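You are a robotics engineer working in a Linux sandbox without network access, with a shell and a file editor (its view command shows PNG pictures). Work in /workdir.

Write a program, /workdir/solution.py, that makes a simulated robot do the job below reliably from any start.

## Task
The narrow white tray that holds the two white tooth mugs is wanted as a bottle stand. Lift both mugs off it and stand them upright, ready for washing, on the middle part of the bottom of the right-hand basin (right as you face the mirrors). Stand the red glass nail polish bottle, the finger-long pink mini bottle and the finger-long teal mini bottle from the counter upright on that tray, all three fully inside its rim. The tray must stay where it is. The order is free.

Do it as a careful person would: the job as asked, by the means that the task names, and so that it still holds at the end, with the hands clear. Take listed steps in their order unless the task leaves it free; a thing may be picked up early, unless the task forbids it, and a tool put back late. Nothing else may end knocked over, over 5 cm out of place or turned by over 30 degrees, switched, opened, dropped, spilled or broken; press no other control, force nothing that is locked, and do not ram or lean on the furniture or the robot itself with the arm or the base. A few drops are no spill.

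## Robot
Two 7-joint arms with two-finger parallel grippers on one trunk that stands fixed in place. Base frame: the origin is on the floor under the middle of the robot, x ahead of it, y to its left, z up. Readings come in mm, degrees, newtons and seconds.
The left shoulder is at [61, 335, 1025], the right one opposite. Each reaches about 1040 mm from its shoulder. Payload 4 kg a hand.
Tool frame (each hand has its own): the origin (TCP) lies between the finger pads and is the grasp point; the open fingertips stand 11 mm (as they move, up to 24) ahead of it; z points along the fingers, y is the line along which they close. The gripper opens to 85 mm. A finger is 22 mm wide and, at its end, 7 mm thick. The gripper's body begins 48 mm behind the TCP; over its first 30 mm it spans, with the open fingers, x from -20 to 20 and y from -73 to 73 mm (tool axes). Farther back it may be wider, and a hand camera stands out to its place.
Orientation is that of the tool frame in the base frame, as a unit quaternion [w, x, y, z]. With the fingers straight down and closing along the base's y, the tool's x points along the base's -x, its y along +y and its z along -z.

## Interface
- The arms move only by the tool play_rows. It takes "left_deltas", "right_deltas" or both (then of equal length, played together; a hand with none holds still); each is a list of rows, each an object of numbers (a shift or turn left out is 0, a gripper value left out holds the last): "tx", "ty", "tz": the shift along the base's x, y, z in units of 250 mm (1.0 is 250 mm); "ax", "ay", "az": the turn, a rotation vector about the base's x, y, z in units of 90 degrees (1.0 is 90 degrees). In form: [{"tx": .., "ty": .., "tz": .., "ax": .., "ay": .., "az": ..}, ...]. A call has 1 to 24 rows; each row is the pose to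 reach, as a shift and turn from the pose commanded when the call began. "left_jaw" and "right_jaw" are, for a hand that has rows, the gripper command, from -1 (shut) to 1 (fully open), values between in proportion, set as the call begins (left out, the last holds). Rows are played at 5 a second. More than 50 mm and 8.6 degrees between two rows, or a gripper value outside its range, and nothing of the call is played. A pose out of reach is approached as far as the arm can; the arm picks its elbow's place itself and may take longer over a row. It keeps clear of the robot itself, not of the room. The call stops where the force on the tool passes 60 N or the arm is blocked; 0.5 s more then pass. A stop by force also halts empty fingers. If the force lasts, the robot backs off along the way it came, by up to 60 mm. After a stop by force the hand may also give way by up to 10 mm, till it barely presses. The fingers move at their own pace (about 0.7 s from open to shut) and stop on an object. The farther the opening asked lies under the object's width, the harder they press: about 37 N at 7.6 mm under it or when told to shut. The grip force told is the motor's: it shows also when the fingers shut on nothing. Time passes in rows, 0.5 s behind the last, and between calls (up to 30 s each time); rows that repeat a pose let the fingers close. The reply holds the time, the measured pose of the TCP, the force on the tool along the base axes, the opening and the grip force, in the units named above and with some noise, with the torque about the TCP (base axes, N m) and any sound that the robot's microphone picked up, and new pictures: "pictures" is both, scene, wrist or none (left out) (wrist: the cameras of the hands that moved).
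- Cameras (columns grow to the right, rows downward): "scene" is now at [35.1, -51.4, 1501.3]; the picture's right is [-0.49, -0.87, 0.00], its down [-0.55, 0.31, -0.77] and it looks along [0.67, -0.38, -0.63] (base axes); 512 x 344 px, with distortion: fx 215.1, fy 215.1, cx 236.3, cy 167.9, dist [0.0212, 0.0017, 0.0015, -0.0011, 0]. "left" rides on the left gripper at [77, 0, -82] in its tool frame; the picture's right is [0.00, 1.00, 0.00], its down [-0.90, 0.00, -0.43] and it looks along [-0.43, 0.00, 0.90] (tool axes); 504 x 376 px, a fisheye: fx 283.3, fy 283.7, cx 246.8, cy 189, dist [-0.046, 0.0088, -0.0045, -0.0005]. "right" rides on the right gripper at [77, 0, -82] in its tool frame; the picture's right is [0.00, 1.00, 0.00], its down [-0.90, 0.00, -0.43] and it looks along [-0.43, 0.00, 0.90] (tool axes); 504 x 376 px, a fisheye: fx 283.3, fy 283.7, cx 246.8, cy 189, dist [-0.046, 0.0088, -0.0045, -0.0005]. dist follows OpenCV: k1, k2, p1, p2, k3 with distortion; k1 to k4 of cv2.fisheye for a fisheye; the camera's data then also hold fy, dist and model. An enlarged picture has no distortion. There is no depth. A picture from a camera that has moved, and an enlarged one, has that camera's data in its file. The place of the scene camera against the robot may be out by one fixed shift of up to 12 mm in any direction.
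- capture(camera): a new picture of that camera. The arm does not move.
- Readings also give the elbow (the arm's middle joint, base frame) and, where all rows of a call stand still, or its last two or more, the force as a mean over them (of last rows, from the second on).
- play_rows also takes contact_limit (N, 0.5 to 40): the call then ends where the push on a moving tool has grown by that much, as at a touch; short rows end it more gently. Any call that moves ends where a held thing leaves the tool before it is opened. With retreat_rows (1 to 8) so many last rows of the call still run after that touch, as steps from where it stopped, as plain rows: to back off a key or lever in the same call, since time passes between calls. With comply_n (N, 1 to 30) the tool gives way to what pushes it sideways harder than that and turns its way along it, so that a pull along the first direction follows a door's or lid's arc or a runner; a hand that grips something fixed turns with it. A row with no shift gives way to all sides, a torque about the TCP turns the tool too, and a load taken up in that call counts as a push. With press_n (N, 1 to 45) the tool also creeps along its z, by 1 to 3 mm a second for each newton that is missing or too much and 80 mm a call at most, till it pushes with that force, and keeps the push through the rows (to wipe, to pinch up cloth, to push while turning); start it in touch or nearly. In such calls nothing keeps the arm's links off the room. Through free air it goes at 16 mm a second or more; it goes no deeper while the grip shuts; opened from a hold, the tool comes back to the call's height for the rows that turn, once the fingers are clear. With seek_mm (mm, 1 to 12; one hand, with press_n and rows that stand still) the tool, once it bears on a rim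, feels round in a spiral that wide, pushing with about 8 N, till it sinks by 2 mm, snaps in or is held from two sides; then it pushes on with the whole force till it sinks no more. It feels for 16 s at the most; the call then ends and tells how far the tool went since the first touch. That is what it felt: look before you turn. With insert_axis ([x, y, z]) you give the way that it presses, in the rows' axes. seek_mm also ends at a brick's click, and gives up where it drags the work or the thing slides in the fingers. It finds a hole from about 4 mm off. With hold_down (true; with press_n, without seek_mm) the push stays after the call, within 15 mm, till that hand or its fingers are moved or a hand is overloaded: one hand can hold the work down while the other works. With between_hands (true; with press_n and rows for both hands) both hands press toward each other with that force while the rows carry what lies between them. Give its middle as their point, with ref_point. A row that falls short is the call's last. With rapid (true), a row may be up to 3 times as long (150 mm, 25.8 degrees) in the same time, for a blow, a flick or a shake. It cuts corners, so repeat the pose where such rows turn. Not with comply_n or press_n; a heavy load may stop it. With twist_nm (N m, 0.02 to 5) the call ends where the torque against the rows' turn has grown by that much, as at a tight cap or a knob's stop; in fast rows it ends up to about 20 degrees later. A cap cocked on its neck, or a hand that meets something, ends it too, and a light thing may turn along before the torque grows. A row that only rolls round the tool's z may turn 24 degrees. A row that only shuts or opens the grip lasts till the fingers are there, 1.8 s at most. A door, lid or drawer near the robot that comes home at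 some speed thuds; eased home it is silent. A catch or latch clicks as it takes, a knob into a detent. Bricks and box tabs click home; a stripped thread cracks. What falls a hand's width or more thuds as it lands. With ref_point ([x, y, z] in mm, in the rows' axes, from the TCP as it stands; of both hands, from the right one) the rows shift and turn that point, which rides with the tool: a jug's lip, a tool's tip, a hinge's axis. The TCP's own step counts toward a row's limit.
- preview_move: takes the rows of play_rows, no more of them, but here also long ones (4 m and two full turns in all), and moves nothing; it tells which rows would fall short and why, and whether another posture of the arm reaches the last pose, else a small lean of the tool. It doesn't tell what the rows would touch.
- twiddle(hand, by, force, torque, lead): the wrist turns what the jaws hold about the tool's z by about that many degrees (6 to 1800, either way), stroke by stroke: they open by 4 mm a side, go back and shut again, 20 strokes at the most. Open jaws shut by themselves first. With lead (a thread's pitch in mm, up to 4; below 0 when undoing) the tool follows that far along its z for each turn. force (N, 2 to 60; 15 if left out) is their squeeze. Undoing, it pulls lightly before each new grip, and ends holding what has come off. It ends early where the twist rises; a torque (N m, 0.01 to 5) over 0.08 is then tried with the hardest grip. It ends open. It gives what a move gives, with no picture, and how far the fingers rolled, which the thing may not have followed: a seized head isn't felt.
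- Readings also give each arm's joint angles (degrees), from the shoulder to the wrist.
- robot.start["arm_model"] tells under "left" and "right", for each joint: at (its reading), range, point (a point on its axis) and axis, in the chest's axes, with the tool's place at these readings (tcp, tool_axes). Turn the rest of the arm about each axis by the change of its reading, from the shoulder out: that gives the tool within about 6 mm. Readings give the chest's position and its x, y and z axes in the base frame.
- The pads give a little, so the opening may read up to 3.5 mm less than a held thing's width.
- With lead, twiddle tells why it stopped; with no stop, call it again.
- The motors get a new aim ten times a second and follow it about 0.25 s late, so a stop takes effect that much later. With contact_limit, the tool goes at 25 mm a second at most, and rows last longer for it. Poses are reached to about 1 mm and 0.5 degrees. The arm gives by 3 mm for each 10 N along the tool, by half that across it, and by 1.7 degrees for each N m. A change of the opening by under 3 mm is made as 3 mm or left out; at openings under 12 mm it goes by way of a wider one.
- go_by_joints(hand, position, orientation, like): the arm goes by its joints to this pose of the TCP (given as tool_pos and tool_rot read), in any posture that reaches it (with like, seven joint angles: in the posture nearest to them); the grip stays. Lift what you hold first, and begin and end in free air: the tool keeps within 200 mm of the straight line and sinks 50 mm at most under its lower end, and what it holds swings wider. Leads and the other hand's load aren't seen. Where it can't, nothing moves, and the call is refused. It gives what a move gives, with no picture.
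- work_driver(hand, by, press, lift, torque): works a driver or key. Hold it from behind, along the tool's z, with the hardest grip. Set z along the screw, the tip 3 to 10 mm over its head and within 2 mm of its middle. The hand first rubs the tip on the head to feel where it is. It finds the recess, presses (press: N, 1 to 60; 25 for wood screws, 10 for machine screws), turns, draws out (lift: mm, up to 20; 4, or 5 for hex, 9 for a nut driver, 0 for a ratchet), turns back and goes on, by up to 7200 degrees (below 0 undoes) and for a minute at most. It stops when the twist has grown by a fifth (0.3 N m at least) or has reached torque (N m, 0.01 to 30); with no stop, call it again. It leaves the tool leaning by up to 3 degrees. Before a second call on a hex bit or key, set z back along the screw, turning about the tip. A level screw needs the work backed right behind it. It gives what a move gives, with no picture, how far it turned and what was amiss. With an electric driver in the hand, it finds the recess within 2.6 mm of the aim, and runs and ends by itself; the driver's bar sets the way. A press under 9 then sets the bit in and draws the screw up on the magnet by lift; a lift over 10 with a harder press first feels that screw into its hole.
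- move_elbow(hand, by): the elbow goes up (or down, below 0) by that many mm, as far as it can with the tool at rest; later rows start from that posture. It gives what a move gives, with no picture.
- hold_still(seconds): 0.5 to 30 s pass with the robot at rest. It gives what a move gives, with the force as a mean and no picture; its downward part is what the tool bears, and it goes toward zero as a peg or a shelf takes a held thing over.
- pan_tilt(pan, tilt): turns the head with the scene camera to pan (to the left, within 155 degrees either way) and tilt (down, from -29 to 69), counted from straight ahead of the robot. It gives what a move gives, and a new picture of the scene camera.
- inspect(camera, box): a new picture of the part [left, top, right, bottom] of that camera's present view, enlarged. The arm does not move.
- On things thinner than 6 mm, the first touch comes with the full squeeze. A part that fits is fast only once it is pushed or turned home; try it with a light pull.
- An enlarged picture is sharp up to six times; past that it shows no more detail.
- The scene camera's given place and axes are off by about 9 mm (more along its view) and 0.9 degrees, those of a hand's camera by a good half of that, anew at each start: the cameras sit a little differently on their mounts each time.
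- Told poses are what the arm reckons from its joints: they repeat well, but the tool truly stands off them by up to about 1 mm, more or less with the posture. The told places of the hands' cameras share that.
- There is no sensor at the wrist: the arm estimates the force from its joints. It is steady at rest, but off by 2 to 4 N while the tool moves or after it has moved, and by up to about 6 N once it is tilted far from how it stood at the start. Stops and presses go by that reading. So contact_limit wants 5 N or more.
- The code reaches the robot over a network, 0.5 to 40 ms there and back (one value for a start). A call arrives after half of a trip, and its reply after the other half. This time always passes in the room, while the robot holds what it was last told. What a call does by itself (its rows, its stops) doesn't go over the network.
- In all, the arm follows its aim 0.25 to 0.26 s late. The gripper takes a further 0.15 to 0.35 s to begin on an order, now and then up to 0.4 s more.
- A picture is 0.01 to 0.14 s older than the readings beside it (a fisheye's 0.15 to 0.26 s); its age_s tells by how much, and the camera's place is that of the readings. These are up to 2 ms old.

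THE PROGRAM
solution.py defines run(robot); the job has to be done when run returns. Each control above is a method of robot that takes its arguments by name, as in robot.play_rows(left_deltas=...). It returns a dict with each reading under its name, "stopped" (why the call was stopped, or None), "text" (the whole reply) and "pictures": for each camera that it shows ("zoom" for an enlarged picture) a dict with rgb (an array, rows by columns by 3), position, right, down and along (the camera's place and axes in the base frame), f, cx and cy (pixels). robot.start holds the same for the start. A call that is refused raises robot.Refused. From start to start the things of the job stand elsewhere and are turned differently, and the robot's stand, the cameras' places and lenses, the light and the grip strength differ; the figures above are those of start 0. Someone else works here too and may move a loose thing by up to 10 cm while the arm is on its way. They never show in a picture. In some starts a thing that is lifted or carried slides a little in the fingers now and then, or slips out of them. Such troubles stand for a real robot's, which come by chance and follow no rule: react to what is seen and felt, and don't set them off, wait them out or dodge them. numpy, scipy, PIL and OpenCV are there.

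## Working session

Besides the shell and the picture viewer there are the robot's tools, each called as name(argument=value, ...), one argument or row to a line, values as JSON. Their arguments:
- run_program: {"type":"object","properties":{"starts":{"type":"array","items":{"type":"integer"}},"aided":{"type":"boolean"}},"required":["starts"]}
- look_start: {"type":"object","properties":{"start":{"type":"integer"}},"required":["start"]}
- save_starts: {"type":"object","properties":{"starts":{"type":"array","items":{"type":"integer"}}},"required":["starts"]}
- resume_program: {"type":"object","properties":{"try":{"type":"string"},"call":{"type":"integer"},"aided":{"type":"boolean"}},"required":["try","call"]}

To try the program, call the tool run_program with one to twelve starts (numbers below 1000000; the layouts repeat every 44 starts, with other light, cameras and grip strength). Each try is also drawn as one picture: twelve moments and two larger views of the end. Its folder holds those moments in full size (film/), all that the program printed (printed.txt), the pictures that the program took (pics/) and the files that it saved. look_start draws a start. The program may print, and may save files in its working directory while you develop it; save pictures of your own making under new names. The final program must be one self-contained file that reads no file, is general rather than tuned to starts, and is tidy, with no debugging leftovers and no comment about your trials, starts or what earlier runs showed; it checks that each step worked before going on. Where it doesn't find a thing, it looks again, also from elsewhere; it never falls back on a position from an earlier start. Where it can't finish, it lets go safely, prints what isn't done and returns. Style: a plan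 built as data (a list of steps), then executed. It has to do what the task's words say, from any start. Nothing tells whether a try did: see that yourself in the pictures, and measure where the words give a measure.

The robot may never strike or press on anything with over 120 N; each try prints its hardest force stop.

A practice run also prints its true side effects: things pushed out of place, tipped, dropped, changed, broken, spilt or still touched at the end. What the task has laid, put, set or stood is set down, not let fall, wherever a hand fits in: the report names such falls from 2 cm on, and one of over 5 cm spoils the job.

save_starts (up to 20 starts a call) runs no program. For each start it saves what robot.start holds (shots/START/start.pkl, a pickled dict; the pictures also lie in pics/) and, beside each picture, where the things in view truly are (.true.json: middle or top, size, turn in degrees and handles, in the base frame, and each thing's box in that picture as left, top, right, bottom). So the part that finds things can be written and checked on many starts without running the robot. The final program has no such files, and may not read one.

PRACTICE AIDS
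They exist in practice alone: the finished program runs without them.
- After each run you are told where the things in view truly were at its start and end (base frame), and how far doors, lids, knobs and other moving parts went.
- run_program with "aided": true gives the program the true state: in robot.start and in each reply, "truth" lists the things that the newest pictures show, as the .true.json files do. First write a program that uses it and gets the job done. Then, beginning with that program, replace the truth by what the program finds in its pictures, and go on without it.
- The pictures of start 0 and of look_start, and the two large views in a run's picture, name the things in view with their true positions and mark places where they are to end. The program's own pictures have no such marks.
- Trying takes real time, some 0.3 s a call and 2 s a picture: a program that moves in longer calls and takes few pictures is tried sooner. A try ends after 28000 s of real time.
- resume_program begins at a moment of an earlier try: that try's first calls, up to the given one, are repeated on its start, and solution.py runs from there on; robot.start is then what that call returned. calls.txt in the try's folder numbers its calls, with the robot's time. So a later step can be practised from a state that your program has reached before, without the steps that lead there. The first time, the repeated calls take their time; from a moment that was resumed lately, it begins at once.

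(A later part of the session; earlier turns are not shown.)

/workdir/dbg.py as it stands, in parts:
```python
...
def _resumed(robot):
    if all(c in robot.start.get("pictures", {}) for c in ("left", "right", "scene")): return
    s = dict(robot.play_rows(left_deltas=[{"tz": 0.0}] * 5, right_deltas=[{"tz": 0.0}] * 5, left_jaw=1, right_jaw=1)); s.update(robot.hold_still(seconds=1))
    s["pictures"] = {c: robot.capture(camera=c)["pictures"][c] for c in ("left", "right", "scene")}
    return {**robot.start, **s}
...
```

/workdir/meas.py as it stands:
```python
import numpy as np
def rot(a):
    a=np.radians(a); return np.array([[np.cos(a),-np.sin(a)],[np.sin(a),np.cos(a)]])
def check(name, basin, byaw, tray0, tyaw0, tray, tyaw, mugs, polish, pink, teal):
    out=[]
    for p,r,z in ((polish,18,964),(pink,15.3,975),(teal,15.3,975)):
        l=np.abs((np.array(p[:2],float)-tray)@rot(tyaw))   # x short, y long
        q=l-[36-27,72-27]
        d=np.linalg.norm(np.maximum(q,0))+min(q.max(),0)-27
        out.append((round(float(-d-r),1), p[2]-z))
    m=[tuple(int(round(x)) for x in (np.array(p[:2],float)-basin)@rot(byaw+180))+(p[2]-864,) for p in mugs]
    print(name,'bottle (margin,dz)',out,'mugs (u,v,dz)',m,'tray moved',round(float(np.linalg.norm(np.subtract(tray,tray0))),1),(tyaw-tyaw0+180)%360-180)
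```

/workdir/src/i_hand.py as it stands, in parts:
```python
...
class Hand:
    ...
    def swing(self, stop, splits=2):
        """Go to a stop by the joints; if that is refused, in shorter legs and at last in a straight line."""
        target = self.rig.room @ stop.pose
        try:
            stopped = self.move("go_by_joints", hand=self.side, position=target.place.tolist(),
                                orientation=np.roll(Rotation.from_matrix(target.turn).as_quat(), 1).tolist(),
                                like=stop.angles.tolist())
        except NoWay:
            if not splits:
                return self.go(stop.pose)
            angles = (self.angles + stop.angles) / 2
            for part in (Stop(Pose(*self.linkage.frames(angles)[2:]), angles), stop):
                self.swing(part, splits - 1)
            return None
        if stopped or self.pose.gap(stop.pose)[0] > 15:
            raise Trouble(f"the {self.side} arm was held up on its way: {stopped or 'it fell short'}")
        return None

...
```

```bash
cd /workdir && cat > m049.py <<'EOF'
from meas import check
check(2202,(662,-165),180,(871,-33),-41,(871,-33),-41,[(639,-210,864),(696,-274,864)],(905,-5,964),(870,-33,975),(833,-61,975))
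check(2203,(612,-215),180,(818,-91),-78,(818,-91),-78,[(589,-261,864),(644,-322,864)],(866,-88,964),(817,-90,975),(773,-90,975))
check(2206,(612,-115),180,(813,-23),108,(813,-23),108,[(645,-229,864),(587,-161,864)],(772,-29,964),(863,-17,975),(813,-23,975))
check(2207,(662,-165),180,(854,-33),10,(854,-33),10,[(633,-211,864),(689,-274,864)],(855,12,964),(868,-76,975),(842,-34,975))
check(2210,(662,-15),180,(861,173),156,(861,173),156,[(699,-125,864),(645,-63,864)],(859,172,964),(888,212,975),(831,137,975))
check(2211,(612,35),180,(812,165),80,(812,165),80,[(642,-74,864),(586,-12,864)],(774,178,964),(857,145,975),(813,164,975))
check(2214,(612,-165),180,(835,-38),-10,(835,-38),-10,[(586,-210,864),(643,-273,864)],(852,3,964),(838,-83,975),(828,-34,975))
check(2215,(612,-165),180,(811,-57),-28,(811,-57),-28,[(592,-212,864),(650,-274,864)],(784,-91,964),(838,-20,975),(807,-57,975))
check(2218,(479,458),-135,(504,712),89,(504,712),89,[(578,406,864),(495,410,864)],(461,706,964),(549,719,975),(502,712,975))
check(2219,(612,35),180,(804,157),1,(804,157),1,[(584,-12,864),(641,-75,864)],(814,202,964),(818,112,975),(798,156,975))
check(2222,(612,-165),180,(811,52),-151,(811,52),-151,[(583,-211,864),(640,-275,864)],(825,10,964),(817,54,975),(778,87,975))
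check(2223,(612,-115),180,(838,-2),171,(838,-2),171,[(644,-224,864),(589,-161,864)],(855,40,964),(842,-47,975),(831,-2,975))
EOF
python m049.py; awk '{print $1,$2,$4}' runs/049_start2202/calls.txt | tr '\n' ';' | sed 's/play_rows/P/g; s/hold_still/h/g; s/inspect/i/g; s/go_by_joints/G/g; s/capture/c/g' | cut -c1-3800
```

```text
2202 bottle (margin,dz) [(10.6, 0), (19.9, 0), (10.0, 0)] mugs (u,v,dz) [(-23, -45, 0), (34, -109, 0)] tray moved 0.0 0
2203 bottle (margin,dz) [(6.4, 0), (19.5, 0), (10.4, 0)] mugs (u,v,dz) [(-23, -46, 0), (32, -107, 0)] tray moved 0.0 0
2206 bottle (margin,dz) [(11.0, 0), (7.2, 0), (20.7, 0)] mugs (u,v,dz) [(33, -114, 0), (-25, -46, 0)] tray moved 0.0 0
2207 bottle (margin,dz) [(9.2, 0), (11.9, 0), (8.7, 0)] mugs (u,v,dz) [(-29, -46, 0), (27, -109, 0)] tray moved 0.0 0
2210 bottle (margin,dz) [(16.6, 0), (10.1, 0), (7.9, 0)] mugs (u,v,dz) [(37, -110, 0), (-17, -48, 0)] tray moved 0.0 0
2211 bottle (margin,dz) [(11.8, 0), (7.7, 0), (19.9, 0)] mugs (u,v,dz) [(30, -109, 0), (-26, -47, 0)] tray moved 0.0 0
2214 bottle (margin,dz) [(8.4, 0), (9.9, 0), (13.1, 0)] mugs (u,v,dz) [(-26, -45, 0), (31, -108, 0)] tray moved 0.0 0
2215 bottle (margin,dz) [(10.1, 0), (11.4, 0), (17.2, 0)] mugs (u,v,dz) [(-20, -47, 0), (38, -109, 0)] tray moved 0.0 0
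2218 bottle (margin,dz) [(11.1, 0), (11.8, 0), (20.7, 0)] mugs (u,v,dz) [(33, -107, 0), (-23, -45, 0)] tray moved 0.0 0
2219 bottle (margin,dz) [(7.2, 0), (7.5, 0), (14.7, 0)] mugs (u,v,dz) [(-28, -47, 0), (29, -110, 0)] tray moved 0.0 0
2222 bottle (margin,dz) [(9.9, 0), (14.5, 0), (8.4, 0)] mugs (u,v,dz) [(-29, -46, 0), (28, -110, 0)] tray moved 0.0 0
2223 bottle (margin,dz) [(7.8, 0), (9.7, 0), (13.8, 0)] mugs (u,v,dz) [(32, -109, 0), (-23, -46, 0)] tray moved 0.0 0
1 10.7 G;2 13.1 G;3 14.1 h;4 14.1 c;5 14.5 c;6 14.9 c;7 22.6 P;8 23.6 h;9 23.6 i;10 23.7 i;11 23.7 i;12 29.9 G;13 30.9 h;14 30.9 i;15 30.9 i;16 30.9 i;17 30.9 i;18 60.0 G;19 62.8 G;20 64.9 P;21 64.9 c;22 66.1 h;23 66.1 i;24 69.4 P;25 70.4 h;26 70.4 i;27 73.7 P;28 75.6 P;29 76.6 h;30 76.6 i;31 77.6 P;32 78.6 h;33 78.6 i;34 80.8 P;35 81.8 h;36 81.8 i;37 85.8 G;38 87.2 G;39 88.2 h;40 88.3 i;41 91.9 P;42 94.0 P;43 95.0 h;44 95.0 i;45 96.1 P;46 99.1 P;47 100.6 h;48 102.3 P;49 103.4 P;50 104.5 P;51 105.5 h;52 105.5 i;53 110.3 G;54 113.7 G;55 117.2 G;56 118.7 P;57 119.7 h;58 119.7 i;59 123.0 P;60 124.0 h;61 124.0 i;62 127.2 P;63 129.0 P;64 130.0 h;65 130.0 i;66 131.5 P;67 132.5 h;68 132.6 i;69 135.4 P;70 136.4 h;71 136.4 i;72 140.5 G;73 143.4 G;74 144.4 h;75 144.5 i;76 144.9 c;77 149.3 P;78 151.3 P;79 152.3 h;80 152.3 i;81 153.4 P;82 156.5 P;83 158.1 h;84 159.8 P;85 160.9 P;86 162.0 P;87 163.0 h;88 163.0 i;89 167.4 G;90 171.7 G;91 173.4 P;92 174.4 h;93 174.4 i;94 178.9 G;95 183.2 G;96 186.1 G;97 187.8 P;98 187.8 c;99 189.1 h;100 189.1 i;101 193.4 P;102 194.4 h;103 194.4 i;104 197.8 P;105 199.5 P;106 200.5 h;107 200.5 i;108 201.7 P;109 202.7 h;110 202.7 i;111 204.2 P;112 205.2 h;113 205.2 i;114 208.2 G;115 210.7 G;116 211.7 h;117 211.7 i;118 218.0 P;119 218.7 P;120 219.7 h;121 219.7 i;122 220.6 P;123 223.5 P;124 224.2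 P;125 225.9 P;126 227.2 P;127 228.7 P;128 229.7 h;129 229.7 i;130 234.0 G;131 236.1 P;132 237.2 h;133 237.2 i;134 244.1 G;135 247.2 G;136 249.3 P;137 250.3 h;138 250.3 i;139 253.7 P;140 254.7 h;141 254.7 i;142 258.1 P;143 260.0 P;144 261.0 h;145 261.0 i;146 262.2 P;147 263.2 h;148 263.2 i;149 264.5 P;150 265.6 h;151 265.6 i;152 269.1 G;153 273.3 G;154 274.3 h;155 274.3 i;156 274.5 c;157 281.3 P;158 282.2 P;159 283.9 P;160 284.9 h;161 284.9 i;162 289.5 G;163 295.0 G;164 296.0 h;165 296.0 i;166 296.3 c;167 299.8 P;168 301.8 P;169 302.8 h;170 302.8 i;171 304.5 P;172 307.6 P;173 309.1 h;174 310.8 P;175 311.9 P;176 313.2 P;177 314.3 h;178 314.3 i;179 328.1 G;180 330.2 P;181 331.2 h;182 331.2 i;183 331.2 i;184 331.2 i;185 331.3 i;186 331.3 i;187 336.4 G;188 337.4 h;189 337.4 i;190 337.5 i;191 337.5 i;192 337.5 i;193 340.6 G;194 348.8 G;195 349.8 h;196 349.8 i;197 352.8 P;198 353.8 h;199 353.8 i;200 364.7 G;201 368.0 G;202 369.9 P;203 369.9 c;204 371.1 h;205 371.1 i;206 374.4 P;207 375.4 h;208 375.4 i;209 378.9 P;210 380.8 P;211 381.8 h;212 381.8 i;213 383.0 P;214 384.0 h;215 384.0 i;216 385.3 P;217 386.3 h;218 386.3 i;219 393.3 G;220 394.3 h;221 394.3 i;222 394.6 c;223 400.3 P;224 401.0 P;225 402.0 h;226 402.0 i;227 403.0 P;228 406.0 P;229 407.5 h;230 409.2 P;231 410.5 P;232 411.6 P;233 412.6 h;234 412.6 i;235 418.2 G;236 420.5 P;237 421.6 h;238 421.6 i;239 424.3 G;240 429.8 G;241 431.8 P;242 432.8 h;243 432.8 i;244 436.1 P;245 437.1 h;246 437.1 i;247 440.6 P;248 442.5 P;249 443.5 h;250 443.5 i;251 444.7 P;252 445.7 h;253 445.7 i;254 447.4 P;255 448.4 h;256 448.4 i;257 450.9 G;258 453.1 G;259 454.1 h;260 454.1 i;261 454.4 c;262 460.4 P;263 461.1 P;264 462.1 h;265 462.1 i;266 463.1 P;267 466.0 P;268 467.5 h;269 469.2 P;270 470.3 P;271 471.6 P;272 472.6 h;273 472.6 i;274 475.9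 G;275 478.0 P;276 479.0 h;277 479.0 i;278 479.0 i;279 479.1 i;280 479.1 i;281 479.1 i;282 487.7 G;283 488.7 h;284 488.7 i;285 491.7 G;286 495.8 G;
```

View /workdir/runs/049_start2202/film.png

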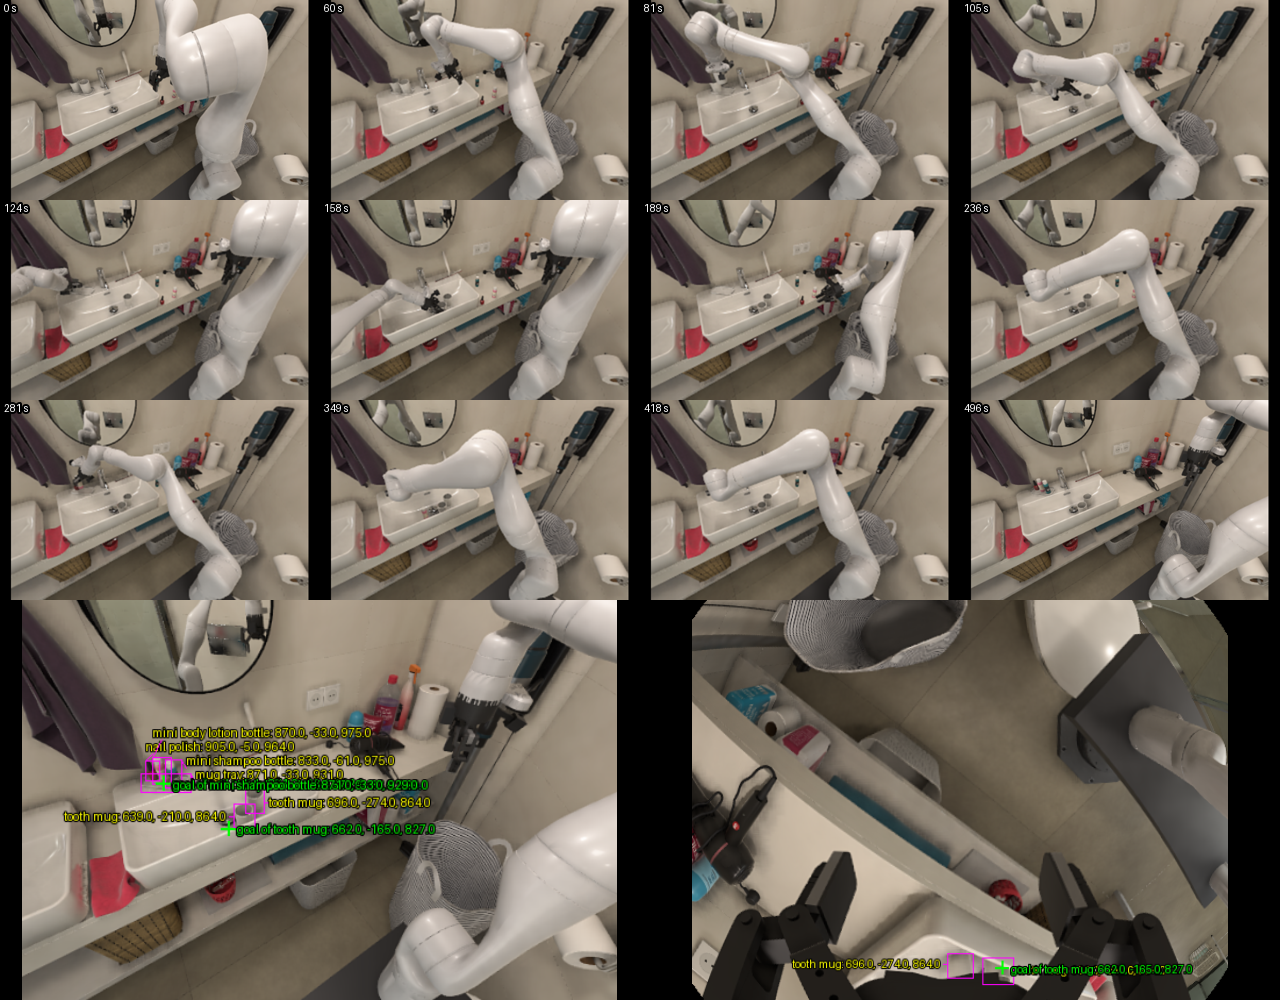

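run_program(
  starts=[2314,2315,2318,2319,2323,2327,2330,2331,2370,2402,2433,2457],
)

```text
start 2314: the program ran to its end; ended at 411 s after 221 calls; force stops 0; side effects: none; picture: runs/050_start2314/film.png
truly, at the start (base frame, mm): tooth mug middle [844.0, 90.0, 967.0], turned 180.0 degrees; far basin top [612.0, -65.0, 827.0], turned 180.0 degrees; tooth mug middle [844.0, 157.0, 967.0], turned 180.0 degrees; mug tray middle [844.0, 125.0, 931.0], turned 180.0 degrees; mini body lotion bottle middle [759.0, -572.0, 859.0], turned 149.0 degrees; mug tray top [844.0, 125.0, 929.0], turned 180.0 degrees; mini shampoo bottle middle [561.0, -466.0, 859.0], turned 96.0 degrees; near basin pop-up plug middle [650.0, 625.0, 843.0], slid to -9.0 (shut -9.0, open 3.0); near tap lever middle [801.0, 621.0, 1051.0], turned to -0.0 degrees (shut 0.0, open 25.0); hand soap pump middle [818.0, 789.0, 1081.0], slid to -0.0 (shut 0.0, open 13.0); hand soap dispenser middle [822.0, 797.0, 992.0], turned -30.0 degrees; cleaning rag middle [602.0, 280.0, 825.0], its own corners [[690.0, 301.0, 816.0], [532.0, 298.0, 816.0], [534.0, 247.0, 816.0], [684.0, 261.0, 816.0]], 53% lying open
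truly, at the end (base frame, mm): tooth mug middle [641.0, -175.0, 864.0], turned 109.0 degrees; far basin top [612.0, -65.0, 827.0], turned 180.0 degrees; tooth mug middle [586.0, -112.0, 864.0], turned 79.0 degrees; nail polish middle [855.0, 127.0, 964.0], turned -24.0 degrees; mug tray middle [844.0, 125.0, 931.0], turned 180.0 degrees; mini body lotion bottle middle [835.0, 170.0, 975.0], turned -97.0 degrees; mug tray top [844.0, 125.0, 929.0], turned 180.0 degrees; mini shampoo bottle middle [836.0, 79.0, 975.0], turned 67.0 degrees; hair dryer button middle [626.0, -734.0, 868.0], slid to -0.0 (shut 0.0, open 2.0)
truly, parts that move: near basin pop-up plug slides from -9 (shut) to 3 (open) mm: -9 at the start, -9 to -9 on the way, -9 at the end; near tap lever turns from 0 (shut) to 25 (open) degrees: -0 at the start, -0 to -0 on the way, -0 at the end; hand soap pump slides from 0 (shut) to 13 (open) mm: -0 at the start, -0 to -0 on the way, -0 at the end; far tap lever turns from 0 (shut) to 25 (open) degrees: -0 at the start, -0 to -0 on the way, -0 at the end; far basin pop-up plug slides from -9 (shut) to 3 (open) mm: -9 at the start, -9 to -9 on the way, -9 at the end; mirror door turns from 0 (shut) to 100 (open) degrees: 0 at the start, 0 to 0 on the way, 0 at the end; hair dryer button slides from 0 (shut) to 2 (open) mm: -0 at the start, -0 to -0 on the way, -0 at the end
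Everything is in place.

start 2315: the program ran to its end; ended at 446 s after 250 calls; force stops 0; side effects: none; picture: runs/050_start2315/film.png
truly, at the start (base frame, mm): tooth mug middle [786.0, -60.0, 967.0], turned 123.0 degrees; far basin top [612.0, -215.0, 827.0], turned 180.0 degrees; tooth mug middle [842.0, -24.0, 967.0], turned 123.0 degrees; nail polish middle [653.0, -695.0, 848.0], turned 106.0 degrees; mug tray middle [815.0, -41.0, 931.0], turned 123.0 degrees; mini body lotion bottle middle [622.0, -568.0, 859.0], turned -126.0 degrees; mug tray top [815.0, -41.0, 929.0], turned 123.0 degrees; mini shampoo bottle middle [549.0, -615.0, 859.0], turned 44.0 degrees; cleaning rag middle [602.0, 130.0, 825.0], its own corners [[690.0, 151.0, 816.0], [532.0, 148.0, 816.0], [534.0, 97.0, 816.0], [684.0, 111.0, 816.0]], 53% lying open; hand towel middle [859.0, 58.0, 1220.0], its own corners [[890.0, 99.0, 982.0], [837.0, -42.0, 996.0], [897.0, 144.0, 1235.0], [761.0, 93.0, 1239.0]], 8% lying open; far tap lever middle [801.0, -220.0, 1051.0], turned to -0.0 degrees (shut 0.0, open 25.0); far basin pop-up plug middle [650.0, -215.0, 843.0], slid to -9.0 (shut -9.0, open 3.0)
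truly, at the end (base frame, mm): tooth mug middle [645.0, -323.0, 864.0], turned 43.0 degrees; far basin top [612.0, -215.0, 827.0], turned 180.0 degrees; tooth mug middle [630.0, -112.0, 864.0], turned 142.0 degrees; nail polish middle [815.0, -31.0, 964.0], turned 109.0 degrees; mug tray middle [815.0, -41.0, 931.0], turned 123.0 degrees; mini body lotion bottle middle [857.0, -24.0, 975.0], turned -163.0 degrees; mug tray top [815.0, -41.0, 929.0], turned 123.0 degrees; mini shampoo bottle middle [783.0, -75.0, 975.0], turned 17.0 degrees
truly, parts that move: far tap lever turns from 0 (shut) to 25 (open) degrees: -0 at the start, -0 to -0 on the way, -0 at the end; far basin pop-up plug slides from -9 (shut) to 3 (open) mm: -9 at the start, -9 to -9 on the way, -9 at the end; hair dryer button slides from 0 (shut) to 2 (open) mm: -0 at the start, -0 to -0 on the way, -0 at the end; mirror door turns from 0 (shut) to 100 (open) degrees: 0 at the start, 0 to 0 on the way, 0 at the end
Everything is in place.

start 2318: the program ran to its end; ended at 411 s after 226 calls; force stops 0; side effects: none; picture: runs/050_start2318/film.png
truly, at the start (base frame, mm): tooth mug middle [881.0, 21.0, 967.0], turned -153.0 degrees; far basin top [662.0, -165.0, 827.0], turned 180.0 degrees; tooth mug middle [850.0, 80.0, 967.0], turned -153.0 degrees; nail polish middle [605.0, -611.0, 848.0], turned 88.0 degrees; mug tray middle [865.0, 52.0, 931.0], turned -153.0 degrees; mini body lotion bottle middle [739.0, -687.0, 859.0], turned 64.0 degrees; mug tray top [865.0, 52.0, 929.0], turned -153.0 degrees; mini shampoo bottle middle [707.0, -618.0, 859.0], turned 32.0 degrees; cleaning rag middle [652.0, 180.0, 825.0], its own corners [[740.0, 201.0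, 816.0], [582.0, 198.0, 816.0], [584.0, 147.0, 816.0], [734.0, 161.0, 816.0]], 53% lying open; far basin pop-up plug middle [700.0, -165.0, 843.0], slid to -9.0 (shut -9.0, open 3.0)
truly, at the end (base frame, mm): tooth mug middle [635.0, -210.0, 864.0], turned 126.0 degrees; far basin top [662.0, -165.0, 827.0], turned 180.0 degrees; tooth mug middle [690.0, -272.0, 864.0], turned -153.0 degrees; nail polish middle [892.0, 15.0, 964.0], turned 147.0 degrees; mug tray middle [865.0, 52.0, 931.0], turned -153.0 degrees; mini body lotion bottle middle [876.0, 52.0, 975.0], turned 141.0 degrees; mug tray top [865.0, 52.0, 929.0], turned -153.0 degrees; mini shampoo bottle middle [836.0, 89.0, 975.0], turned 86.0 degrees
truly, parts that move: far basin pop-up plug slides from -9 (shut) to 3 (open) mm: -9 at the start, -9 to -9 on the way, -9 at the end; far tap lever turns from 0 (shut) to 25 (open) degrees: -0 at the start, -0 to -0 on the way, -0 at the end; near tap lever turns from 0 (shut) to 25 (open) degrees: -0 at the start, -0 to -0 on the way, -0 at the end; near basin pop-up plug slides from -9 (shut) to 3 (open) mm: -9 at the start, -9 to -9 on the way, -9 at the end; hair dryer button slides from 0 (shut) to 2 (open) mm: -0 at the start, -0 to -0 on the way, -0 at the end; mirror door turns from 0 (shut) to 100 (open) degrees: 0 at the start, 0 to 0 on the way, 0 at the end
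Everything is in place.

start 2319: the program ran to its end; ended at 395 s after 218 calls; force stops 0; side effects: none; picture: runs/050_start2319/film.png
truly, at the start (base frame, mm): tooth mug middle [834.0, -50.0, 967.0], turned -177.0 degrees; far basin top [612.0, -215.0, 827.0], turned 180.0 degrees; tooth mug middle [830.0, 17.0, 967.0], turned -177.0 degrees; nail polish middle [581.0, -573.0, 848.0], turned 147.0 degrees; mug tray middle [832.0, -15.0, 931.0], turned -177.0 degrees; mini body lotion bottle middle [570.0, -716.0, 859.0], turned -97.0 degrees; mug tray top [832.0, -15.0, 929.0], turned -177.0 degrees; mini shampoo bottle middle [759.0, -596.0, 859.0], turned -179.0 degrees; near basin pop-up plug middle [650.0, 475.0, 843.0], slid to -9.0 (shut -9.0, open 3.0); near tap lever middle [801.0, 471.0, 1051.0], turned to -0.0 degrees (shut 0.0, open 25.0)
truly, at the end (base frame, mm): tooth mug middle [642.0, -326.0, 864.0], turned -164.0 degrees; far basin top [612.0, -215.0, 827.0], turned 180.0 degrees; tooth mug middle [588.0, -260.0, 864.0], turned 73.0 degrees; nail polish middle [829.0, -57.0, 964.0], turned 110.0 degrees; mug tray middle [832.0, -15.0, 931.0], turned -177.0 degrees; mini body lotion bottle middle [819.0, 31.0, 975.0], turned -63.0 degrees; mug tray top [832.0, -15.0, 929.0], turned -177.0 degrees; mini shampoo bottle middle [839.0, -15.0, 975.0], turned -138.0 degrees
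truly, parts that move: near basin pop-up plug slides from -9 (shut) to 3 (open) mm: -9 at the start, -9 to -9 on the way, -9 at the end; near tap lever turns from 0 (shut) to 25 (open) degrees: -0 at the start, -0 to -0 on the way, -0 at the end; far tap lever turns from 0 (shut) to 25 (open) degrees: -0 at the start, -0 to -0 on the way, -0 at the end; far basin pop-up plug slides from -9 (shut) to 3 (open) mm: -9 at the start, -9 to -9 on the way, -9 at the end; hair dryer button slides from 0 (shut) to 2 (open) mm: -0 at the start, -0 to -0 on the way, -0 at the end; mirror door turns from 0 (shut) to 100 (open) degrees: 0 at the start, 0 to 0 on the way, 0 at the end
Everything is in place.

start 2323: the program ran to its end; ended at 362 s after 219 calls; force stops 0; side effects: none; picture: runs/050_start2323/film.png
truly, at the start (base frame, mm): tooth mug middle [832.0, -21.0, 967.0], turned 3.0 degrees; far basin top [662.0, -165.0, 827.0], turned 180.0 degrees; tooth mug middle [836.0, -88.0, 967.0], turned 3.0 degrees; nail polish middle [591.0, -597.0, 848.0], turned -173.0 degrees; mug tray middle [834.0, -56.0, 931.0], turned 3.0 degrees; mini body lotion bottle middle [798.0, -663.0, 859.0], turned -134.0 degrees; mug tray top [834.0, -56.0, 929.0], turned 3.0 degrees; mini shampoo bottle middle [755.0, -532.0, 859.0], turned -146.0 degrees; near basin pop-up plug middle [700.0, 525.0, 843.0], slid to -9.0 (shut -9.0, open 3.0)
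truly, at the end (base frame, mm): tooth mug middle [690.0, -276.0, 864.0], turned -28.0 degrees; far basin top [662.0, -165.0, 827.0], turned 180.0 degrees; tooth mug middle [634.0, -213.0, 864.0], turned -68.0 degrees; nail polish middle [823.0, -14.0, 964.0], turned -60.0 degrees; mug tray middle [834.0, -56.0, 931.0], turned 3.0 degrees; mini body lotion bottle middle [825.0, -103.0, 975.0], turned -131.0 degrees; mug tray top [834.0, -56.0, 929.0], turned 3.0 degrees; mini shampoo bottle middle [842.0, -55.0, 975.0], turned 177.0 degrees
truly, parts that move: near basin pop-up plug slides from -9 (shut) to 3 (open) mm: -9 at the start, -9 to -9 on the way, -9 at the end; far tap lever turns from 0 (shut) to 25 (open) degrees: -0 at the start, -0 to -0 on the way, -0 at the end; far basin pop-up plug slides from -9 (shut) to 3 (open) mm: -9 at the start, -9 to -9 on the way, -9 at the end; mirror door turns from 0 (shut) to 100 (open) degrees: 0 at the start, 0 to 0 on the way, 0 at the end; hair dryer button slides from 0 (shut) to 2 (open) mm: -0 at the start, -0 to -0 on the way, -0 at the end; near tap lever turns from 0 (shut) to 25 (open) degrees: -0 at the start, -0 to -0 on the way, -0 at the end
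Everything is in place.

start 2327: the program ran to its end; ended at 405 s after 223 calls; force stops 0; side effects: none; picture: runs/050_start2327/film.png
truly, at the start (base frame, mm): tooth mug middle [807.0, 36.0, 967.0], turned -1.0 degrees; far basin top [612.0, -165.0, 827.0], turned 180.0 degrees; tooth mug middle [805.0, -31.0, 967.0], turned -1.0 degrees; nail polish middle [704.0, -697.0, 848.0], turned 16.0 degrees; mug tray middle [806.0, 1.0, 931.0], turned -1.0 degrees; mini body lotion bottle middle [584.0, -495.0, 859.0], turned 91.0 degrees; mug tray top [806.0, 1.0, 929.0], turned -1.0 degrees; mini shampoo bottle middle [700.0, -543.0, 859.0], turned -168.0 degrees; cleaning rag middle [602.0, 180.0, 825.0], its own corners [[690.0, 201.0, 816.0], [532.0, 198.0, 816.0], [534.0, 147.0, 816.0], [684.0, 161.0, 816.0]], 53% lying open; far basin pop-up plug middle [650.0, -165.0, 843.0], slid to -9.0 (shut -9.0, open 3.0); hand towel middle [860.0, 108.0, 1220.0], its own corners [[890.0, 149.0, 982.0], [839.0, 4.0, 997.0], [897.0, 194.0, 1235.0], [761.0, 142.0, 1239.0]], 9% lying open; far tap lever middle [801.0, -170.0, 1051.0], turned to -0.0 degrees (shut 0.0, open 25.0); squeegee middle [853.0, -372.0, 1016.0], turned -172.0 degrees
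truly, at the end (base frame, mm): tooth mug middle [596.0, -212.0, 864.0], turned -62.0 degrees; far basin top [612.0, -165.0, 827.0], turned 180.0 degrees; tooth mug middle [651.0, -274.0, 864.0], turned -84.0 degrees; nail polish middle [811.0, 41.0, 964.0], turned 86.0 degrees; mug tray middle [806.0, 1.0, 931.0], turned -1.0 degrees; mini body lotion bottle middle [813.0, -46.0, 975.0], turned 31.0 degrees; mug tray top [806.0, 1.0, 929.0], turned -1.0 degrees; mini shampoo bottle middle [790.0, -1.0, 975.0], turned -160.0 degrees
truly, parts that move: far basin pop-up plug slides from -9 (shut) to 3 (open) mm: -9 at the start, -9 to -9 on the way, -9 at the end; far tap lever turns from 0 (shut) to 25 (open) degrees: -0 at the start, -0 to -0 on the way, -0 at the end; near tap lever turns from 0 (shut) to 25 (open) degrees: -0 at the start, -0 to -0 on the way, -0 at the end; near basin pop-up plug slides from -9 (shut) to 3 (open) mm: -9 at the start, -9 to -9 on the way, -9 at the end; hair dryer button slides from 0 (shut) to 2 (open) mm: -0 at the start, -0 to -0 on the way, -0 at the end; mirror door turns from 0 (shut) to 100 (open) degrees: 0 at the start, 0 to 0 on the way, 0 at the end
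Everything is in place.

start 2330: the program ran to its end; ended at 390 s after 224 calls; force stops 0; side effects: none; picture: runs/050_start2330/film.png
truly, at the start (base frame, mm): tooth mug middle [836.0, -25.0, 967.0], turned -147.0 degrees; far basin top [612.0, -165.0, 827.0], turned 180.0 degrees; tooth mug middle [799.0, 31.0, 967.0], turned -147.0 degrees; nail polish middle [584.0, -503.0, 848.0], turned -161.0 degrees; mug tray middle [817.0, 5.0, 931.0], turned -147.0 degrees; mini body lotion bottle middle [612.0, -692.0, 859.0], turned 85.0 degrees; mug tray top [817.0, 5.0, 929.0], turned -147.0 degrees; mini shampoo bottle middle [559.0, -666.0, 859.0], turned 56.0 degrees; cleaning rag middle [602.0, 180.0, 825.0], its own corners [[690.0, 201.0, 816.0], [532.0, 198.0, 816.0], [534.0, 147.0, 816.0], [684.0, 161.0, 816.0]], 53% lying open
truly, at the end (base frame, mm): tooth mug middle [638.0, -273.0, 864.0], turned 139.0 degrees; far basin top [612.0, -165.0, 827.0], turned 180.0 degrees; tooth mug middle [584.0, -210.0, 864.0], turned 143.0 degrees; nail polish middle [803.0, 47.0, 964.0], turned 172.0 degrees; mug tray middle [817.0, 5.0, 931.0], turned -147.0 degrees; mini body lotion bottle middle [850.0, -29.0, 975.0], turned -153.0 degrees; mug tray top [817.0, 5.0, 929.0], turned -147.0 degrees; mini shampoo bottle middle [807.0, 0.0, 975.0], turned -172.0 degrees
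truly, parts that move: far tap lever turns from 0 (shut) to 25 (open) degrees: -0 at the start, -0 to -0 on the way, -0 at the end; far basin pop-up plug slides from -9 (shut) to 3 (open) mm: -9 at the start, -9 to -9 on the way, -9 at the end; hair dryer button slides from 0 (shut) to 2 (open) mm: -0 at the start, -0 to -0 on the way, -0 at the end; near tap lever turns from 0 (shut) to 25 (open) degrees: -0 at the start, -0 to -0 on the way, -0 at the end; near basin pop-up plug slides from -9 (shut) to 3 (open) mm: -9 at the start, -9 to -9 on the way, -9 at the end; mirror door turns from 0 (shut) to 100 (open) degrees: 0 at the start, 0 to 0 on the way, 0 at the end
Everything is in place.

start 2331: the program ran to its end; ended at 415 s after 241 calls; force stops 0; side effects: none; picture: runs/050_start2331/film.png
truly, at the start (base frame, mm): tooth mug middle [843.0, 84.0, 967.0], turned -82.0 degrees; far basin top [612.0, -115.0, 827.0], turned 180.0 degrees; tooth mug middle [776.0, 75.0, 967.0], turned -82.0 degrees; nail polish middle [535.0, -489.0, 848.0], turned 16.0 degrees; mug tray middle [808.0, 80.0, 931.0], turned -82.0 degrees; mini body lotion bottle middle [595.0, -445.0, 859.0], turned -22.0 degrees; mug tray top [808.0, 80.0, 929.0], turned -82.0 degrees; mini shampoo bottle middle [714.0, -623.0, 859.0], turned -13.0 degrees; near tap lever middle [801.0, 571.0, 1051.0], turned to -0.0 degrees (shut 0.0, open 25.0); near basin pop-up plug middle [650.0, 575.0, 843.0], slid to -9.0 (shut -9.0, open 3.0); hand soap dispenser middle [822.0, 747.0, 992.0], turned -30.0 degrees
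truly, at the end (base frame, mm): tooth mug middle [581.0, -159.0, 864.0], turned -173.0 degrees; far basin top [612.0, -115.0, 827.0], turned 180.0 degrees; tooth mug middle [636.0, -222.0, 864.0], turned -143.0 degrees; nail polish middle [812.0, 75.0, 964.0], turned 34.0 degrees; mug tray middle [808.0, 80.0, 931.0], turned -82.0 degrees; mini body lotion bottle middle [849.0, 96.0, 975.0], turned -64.0 degrees; mini shampoo bottle middle [759.0, 83.0, 975.0], turned 75.0 degrees
truly, parts that move: near tap lever turns from 0 (shut) to 25 (open) degrees: -0 at the start, -0 to -0 on the way, -0 at the end; near basin pop-up plug slides from -9 (shut) to 3 (open) mm: -9 at the start, -9 to -9 on the way, -9 at the end; far tap lever turns from 0 (shut) to 25 (open) degrees: -0 at the start, -0 to -0 on the way, -0 at the end; far basin pop-up plug slides from -9 (shut) to 3 (open) mm: -9 at the start, -9 to -9 on the way, -9 at the end; mirror door turns from 0 (shut) to 100 (open) degrees: 0 at the start, 0 to 0 on the way, 0 at the end; hair dryer button slides from 0 (shut) to 2 (open) mm: -0 at the start, -0 to -0 on the way, -0 at the end
Everything is in place.

start 2370: the program ran to its end; ended at 394 s after 225 calls; force stops 0; side effects: none; picture: runs/050_start2370/film.png
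truly, at the start (base frame, mm): tooth mug middle [857.0, -48.0, 967.0], turned -87.0 degrees; far basin top [612.0, -165.0, 827.0], turned 180.0 degrees; tooth mug middle [790.0, -52.0, 967.0], turned -87.0 degrees; nail polish middle [648.0, -701.0, 848.0], turned -20.0 degrees; mug tray middle [822.0, -50.0, 931.0], turned -87.0 degrees; mini body lotion bottle middle [699.0, -664.0, 859.0], turned -139.0 degrees; mini shampoo bottle middle [727.0, -585.0, 859.0], turned 42.0 degrees; near basin pop-up plug middle [650.0, 525.0, 843.0], slid to -9.0 (shut -9.0, open 3.0); near tap lever middle [801.0, 521.0, 1051.0], turned to -0.0 degrees (shut 0.0, open 25.0)
truly, at the end (base frame, mm): tooth mug middle [587.0, -210.0, 864.0], turned 178.0 degrees; far basin top [612.0, -165.0, 827.0], turned 180.0 degrees; tooth mug middle [643.0, -274.0, 864.0], turned -127.0 degrees; nail polish middle [871.0, -55.0, 964.0], turned 15.0 degrees; mug tray middle [822.0, -50.0, 931.0], turned -87.0 degrees; mini body lotion bottle middle [823.0, -39.0, 975.0], turned -165.0 degrees; mug tray top [822.0, -50.0, 929.0], turned -87.0 degrees; mini shampoo bottle middle [779.0, -62.0, 975.0], turned 136.0 degrees
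truly, parts that move: near basin pop-up plug slides from -9 (shut) to 3 (open) mm: -9 at the start, -9 to -9 on the way, -9 at the end; near tap lever turns from 0 (shut) to 25 (open) degrees: -0 at the start, -0 to -0 on the way, -0 at the end; far tap lever turns from 0 (shut) to 25 (open) degrees: -0 at the start, -0 to -0 on the way, -0 at the end; far basin pop-up plug slides from -9 (shut) to 3 (open) mm: -9 at the start, -9 to -9 on the way, -9 at the end; mirror door turns from 0 (shut) to 100 (open) degrees: 0 at the start, 0 to 0 on the way, 0 at the end; hair dryer button slides from 0 (shut) to 2 (open) mm: -0 at the start, -0 to -0 on the way, -0 at the end
Everything is in place.

start 2402: the program ran to its end; ended at 419 s after 225 calls; force stops 0; side effects: none; picture: runs/050_start2402/film.png
truly, at the start (base frame, mm): tooth mug middle [844.0, 90.0, 967.0], turned 180.0 degrees; far basin top [612.0, -65.0, 827.0], turned 180.0 degrees; tooth mug middle [844.0, 157.0, 967.0], turned 180.0 degrees; nail polish middle [670.0, -408.0, 848.0], turned 17.0 degrees; mug tray middle [844.0, 125.0, 931.0], turned 180.0 degrees; mini body lotion bottle middle [759.0, -572.0, 859.0], turned 149.0 degrees; mug tray top [844.0, 125.0, 929.0], turned 180.0 degrees; mini shampoo bottle middle [561.0, -466.0, 859.0], turned 96.0 degrees; cleaning rag middle [602.0, 280.0, 825.0], its own corners [[690.0, 301.0, 816.0], [532.0, 298.0, 816.0], [534.0, 247.0, 816.0], [684.0, 261.0, 816.0]], 53% lying open
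truly, at the end (base frame, mm): tooth mug middle [643.0, -173.0, 864.0], turned 109.0 degrees; far basin top [612.0, -65.0, 827.0], turned 180.0 degrees; tooth mug middle [588.0, -109.0, 864.0], turned 84.0 degrees; nail polish middle [854.0, 126.0, 964.0], turned -10.0 degrees; mug tray middle [844.0, 125.0, 931.0], turned 180.0 degrees; mini body lotion bottle middle [834.0, 171.0, 975.0], turned -101.0 degrees; mug tray top [844.0, 125.0, 929.0], turned 180.0 degrees; mini shampoo bottle middle [836.0, 80.0, 975.0], turned 68.0 degrees; hair dryer button middle [626.0, -734.0, 868.0], slid to -0.0 (shut 0.0, open 2.0)
truly, parts that move: hair dryer button slides from 0 (shut) to 2 (open) mm: -0 at the start, -0 to -0 on the way, -0 at the end; far tap lever turns from 0 (shut) to 25 (open) degrees: -0 at the start, -0 to -0 on the way, -0 at the end; far basin pop-up plug slides from -9 (shut) to 3 (open) mm: -9 at the start, -9 to -9 on the way, -9 at the end; mirror door turns from 0 (shut) to 100 (open) degrees: 0 at the start, 0 to 0 on the way, 0 at the end
Everything is in place.

start 2433: the program ran to its end; ended at 441 s after 233 calls; force stops 0; side effects: none; picture: runs/050_start2433/film.png
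truly, at the start (base frame, mm): tooth mug middle [660.0, -537.0, 967.0], turned 135.0 degrees; far basin top [351.0, -514.0, 827.0], turned 135.0 degrees; tooth mug middle [707.0, -489.0, 967.0], turned 135.0 degrees; nail polish middle [185.0, -879.0, 848.0], turned 18.0 degrees; mug tray middle [684.0, -512.0, 931.0], turned 135.0 degrees; mini body lotion bottle middle [91.0, -835.0, 859.0], turned 16.0 degrees; mug tray top [684.0, -512.0, 929.0], turned 135.0 degrees; mini shampoo bottle middle [40.0, -865.0, 859.0], turned 20.0 degrees; far tap lever middle [482.0, -652.0, 1051.0], turned to -0.0 degrees (shut 0.0, open 25.0); far basin pop-up plug middle [378.0, -541.0, 843.0], slid to -9.0 (shut -9.0, open 3.0); squeegee middle [376.0, -830.0, 1016.0], turned 143.0 degrees; hand towel middle [720.0, -496.0, 1220.0], its own corners [[770.0, -488.0, 982.0], [629.0, -553.0, 996.0], [807.0, -462.0, 1235.0], [674.0, -402.0, 1240.0]], 8% lying open; cleaning rag middle [588.0, -263.0, 825.0], its own corners [[666.0, -310.0, 816.0], [551.0, -201.0, 816.0], [517.0, -238.0, 816.0], [633.0, -334.0, 816.0]], 53% lying open; mirror door middle [428.0, -687.0, 1552.0], turned to 0.0 degrees (shut 0.0, open 100.0)
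truly, at the end (base frame, mm): tooth mug middle [304.0, -619.0, 864.0], turned 145.0 degrees; far basin top [351.0, -514.0, 827.0], turned 135.0 degrees; tooth mug middle [314.0, -529.0, 864.0], turned 45.0 degrees; nail polish middle [691.0, -514.0, 964.0], turned 55.0 degrees; mug tray middle [685.0, -512.0, 931.0], turned 135.0 degrees; mini body lotion bottle middle [714.0, -473.0, 975.0], turned 134.0 degrees; mug tray top [685.0, -512.0, 929.0], turned 135.0 degrees; mini shampoo bottle middle [661.0, -551.0, 975.0], turned 147.0 degrees; squeegee middle [376.0, -830.0, 1016.0], turned 143.0 degrees; hair dryer button middle [-112.0, -997.0, 868.0], slid to -0.0 (shut 0.0, open 2.0)
truly, parts that move: far tap lever turns from 0 (shut) to 25 (open) degrees: -0 at the start, -0 to -0 on the way, -0 at the end; far basin pop-up plug slides from -9 (shut) to 3 (open) mm: -9 at the start, -9 to -9 on the way, -9 at the end; mirror door turns from 0 (shut) to 100 (open) degrees: 0 at the start, 0 to 0 on the way, 0 at the end; hair dryer button slides from 0 (shut) to 2 (open) mm: -0 at the start, -0 to -0 on the way, -0 at the end; near tap lever turns from 0 (shut) to 25 (open) degrees: -0 at the start, -0 to -0 on the way, -0 at the end; near basin pop-up plug slides from -9 (shut) to 3 (open) mm: -9 at the start, -9 to -9 on the way, -9 at the end
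Everything is in place.

start 2457: the program ran to its end; ended at 434 s after 256 calls; force stops 0; side effects: none; picture: runs/050_start2457/film.png
truly, at the start (base frame, mm): tooth mug middle [845.0, -192.0, 967.0], turned -178.0 degrees; far basin top [612.0, -265.0, 827.0], turned 180.0 degrees; tooth mug middle [843.0, -125.0, 967.0], turned -178.0 degrees; nail polish middle [564.0, -744.0, 848.0], turned 64.0 degrees; mug tray middle [844.0, -157.0, 931.0], turned -178.0 degrees; mini body lotion bottle middle [629.0, -583.0, 859.0], turned 98.0 degrees; mug tray top [844.0, -157.0, 929.0], turned -178.0 degrees; mini shampoo bottle middle [628.0, -689.0, 859.0], turned 25.0 degrees; cleaning rag middle [602.0, 80.0, 825.0], its own corners [[690.0, 101.0, 816.0], [532.0, 98.0, 816.0], [534.0, 47.0, 816.0], [684.0, 61.0, 816.0]], 53% lying open; hand towel middle [860.0, 8.0, 1220.0], its own corners [[890.0, 49.0, 982.0], [840.0, -103.0, 998.0], [897.0, 94.0, 1235.0], [761.0, 41.0, 1239.0]], 8% lying open; far basin pop-up plug middle [650.0, -265.0, 843.0], slid to -9.0 (shut -9.0, open 3.0); far tap lever middle [801.0, -270.0, 1051.0], turned to -0.0 degrees (shut 0.0, open 25.0)
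truly, at the end (base frame, mm): tooth mug middle [647.0, -376.0, 864.0], turned 135.0 degrees; far basin top [612.0, -265.0, 827.0], turned 180.0 degrees; tooth mug middle [590.0, -314.0, 864.0], turned 50.0 degrees; nail polish middle [838.0, -113.0, 964.0], turned 113.0 degrees; mug tray middle [844.0, -157.0, 931.0], turned -178.0 degrees; mini body lotion bottle middle [835.0, -204.0, 975.0], turned 161.0 degrees; mug tray top [844.0, -157.0, 929.0], turned -178.0 degrees; mini shampoo bottle middle [853.0, -159.0, 975.0], turned 106.0 degrees
truly, parts that move: far basin pop-up plug slides from -9 (shut) to 3 (open) mm: -9 at the start, -9 to -9 on the way, -9 at the end; far tap lever turns from 0 (shut) to 25 (open) degrees: -0 at the start, -0 to -0 on the way, -0 at the end; mirror door turns from 0 (shut) to 100 (open) degrees: 0 at the start, 0 to 0 on the way, 0 at the end; hair dryer button slides from 0 (shut) to 2 (open) mm: -0 at the start, -0 to -0 on the way, -0 at the end
Everything is in place.
```

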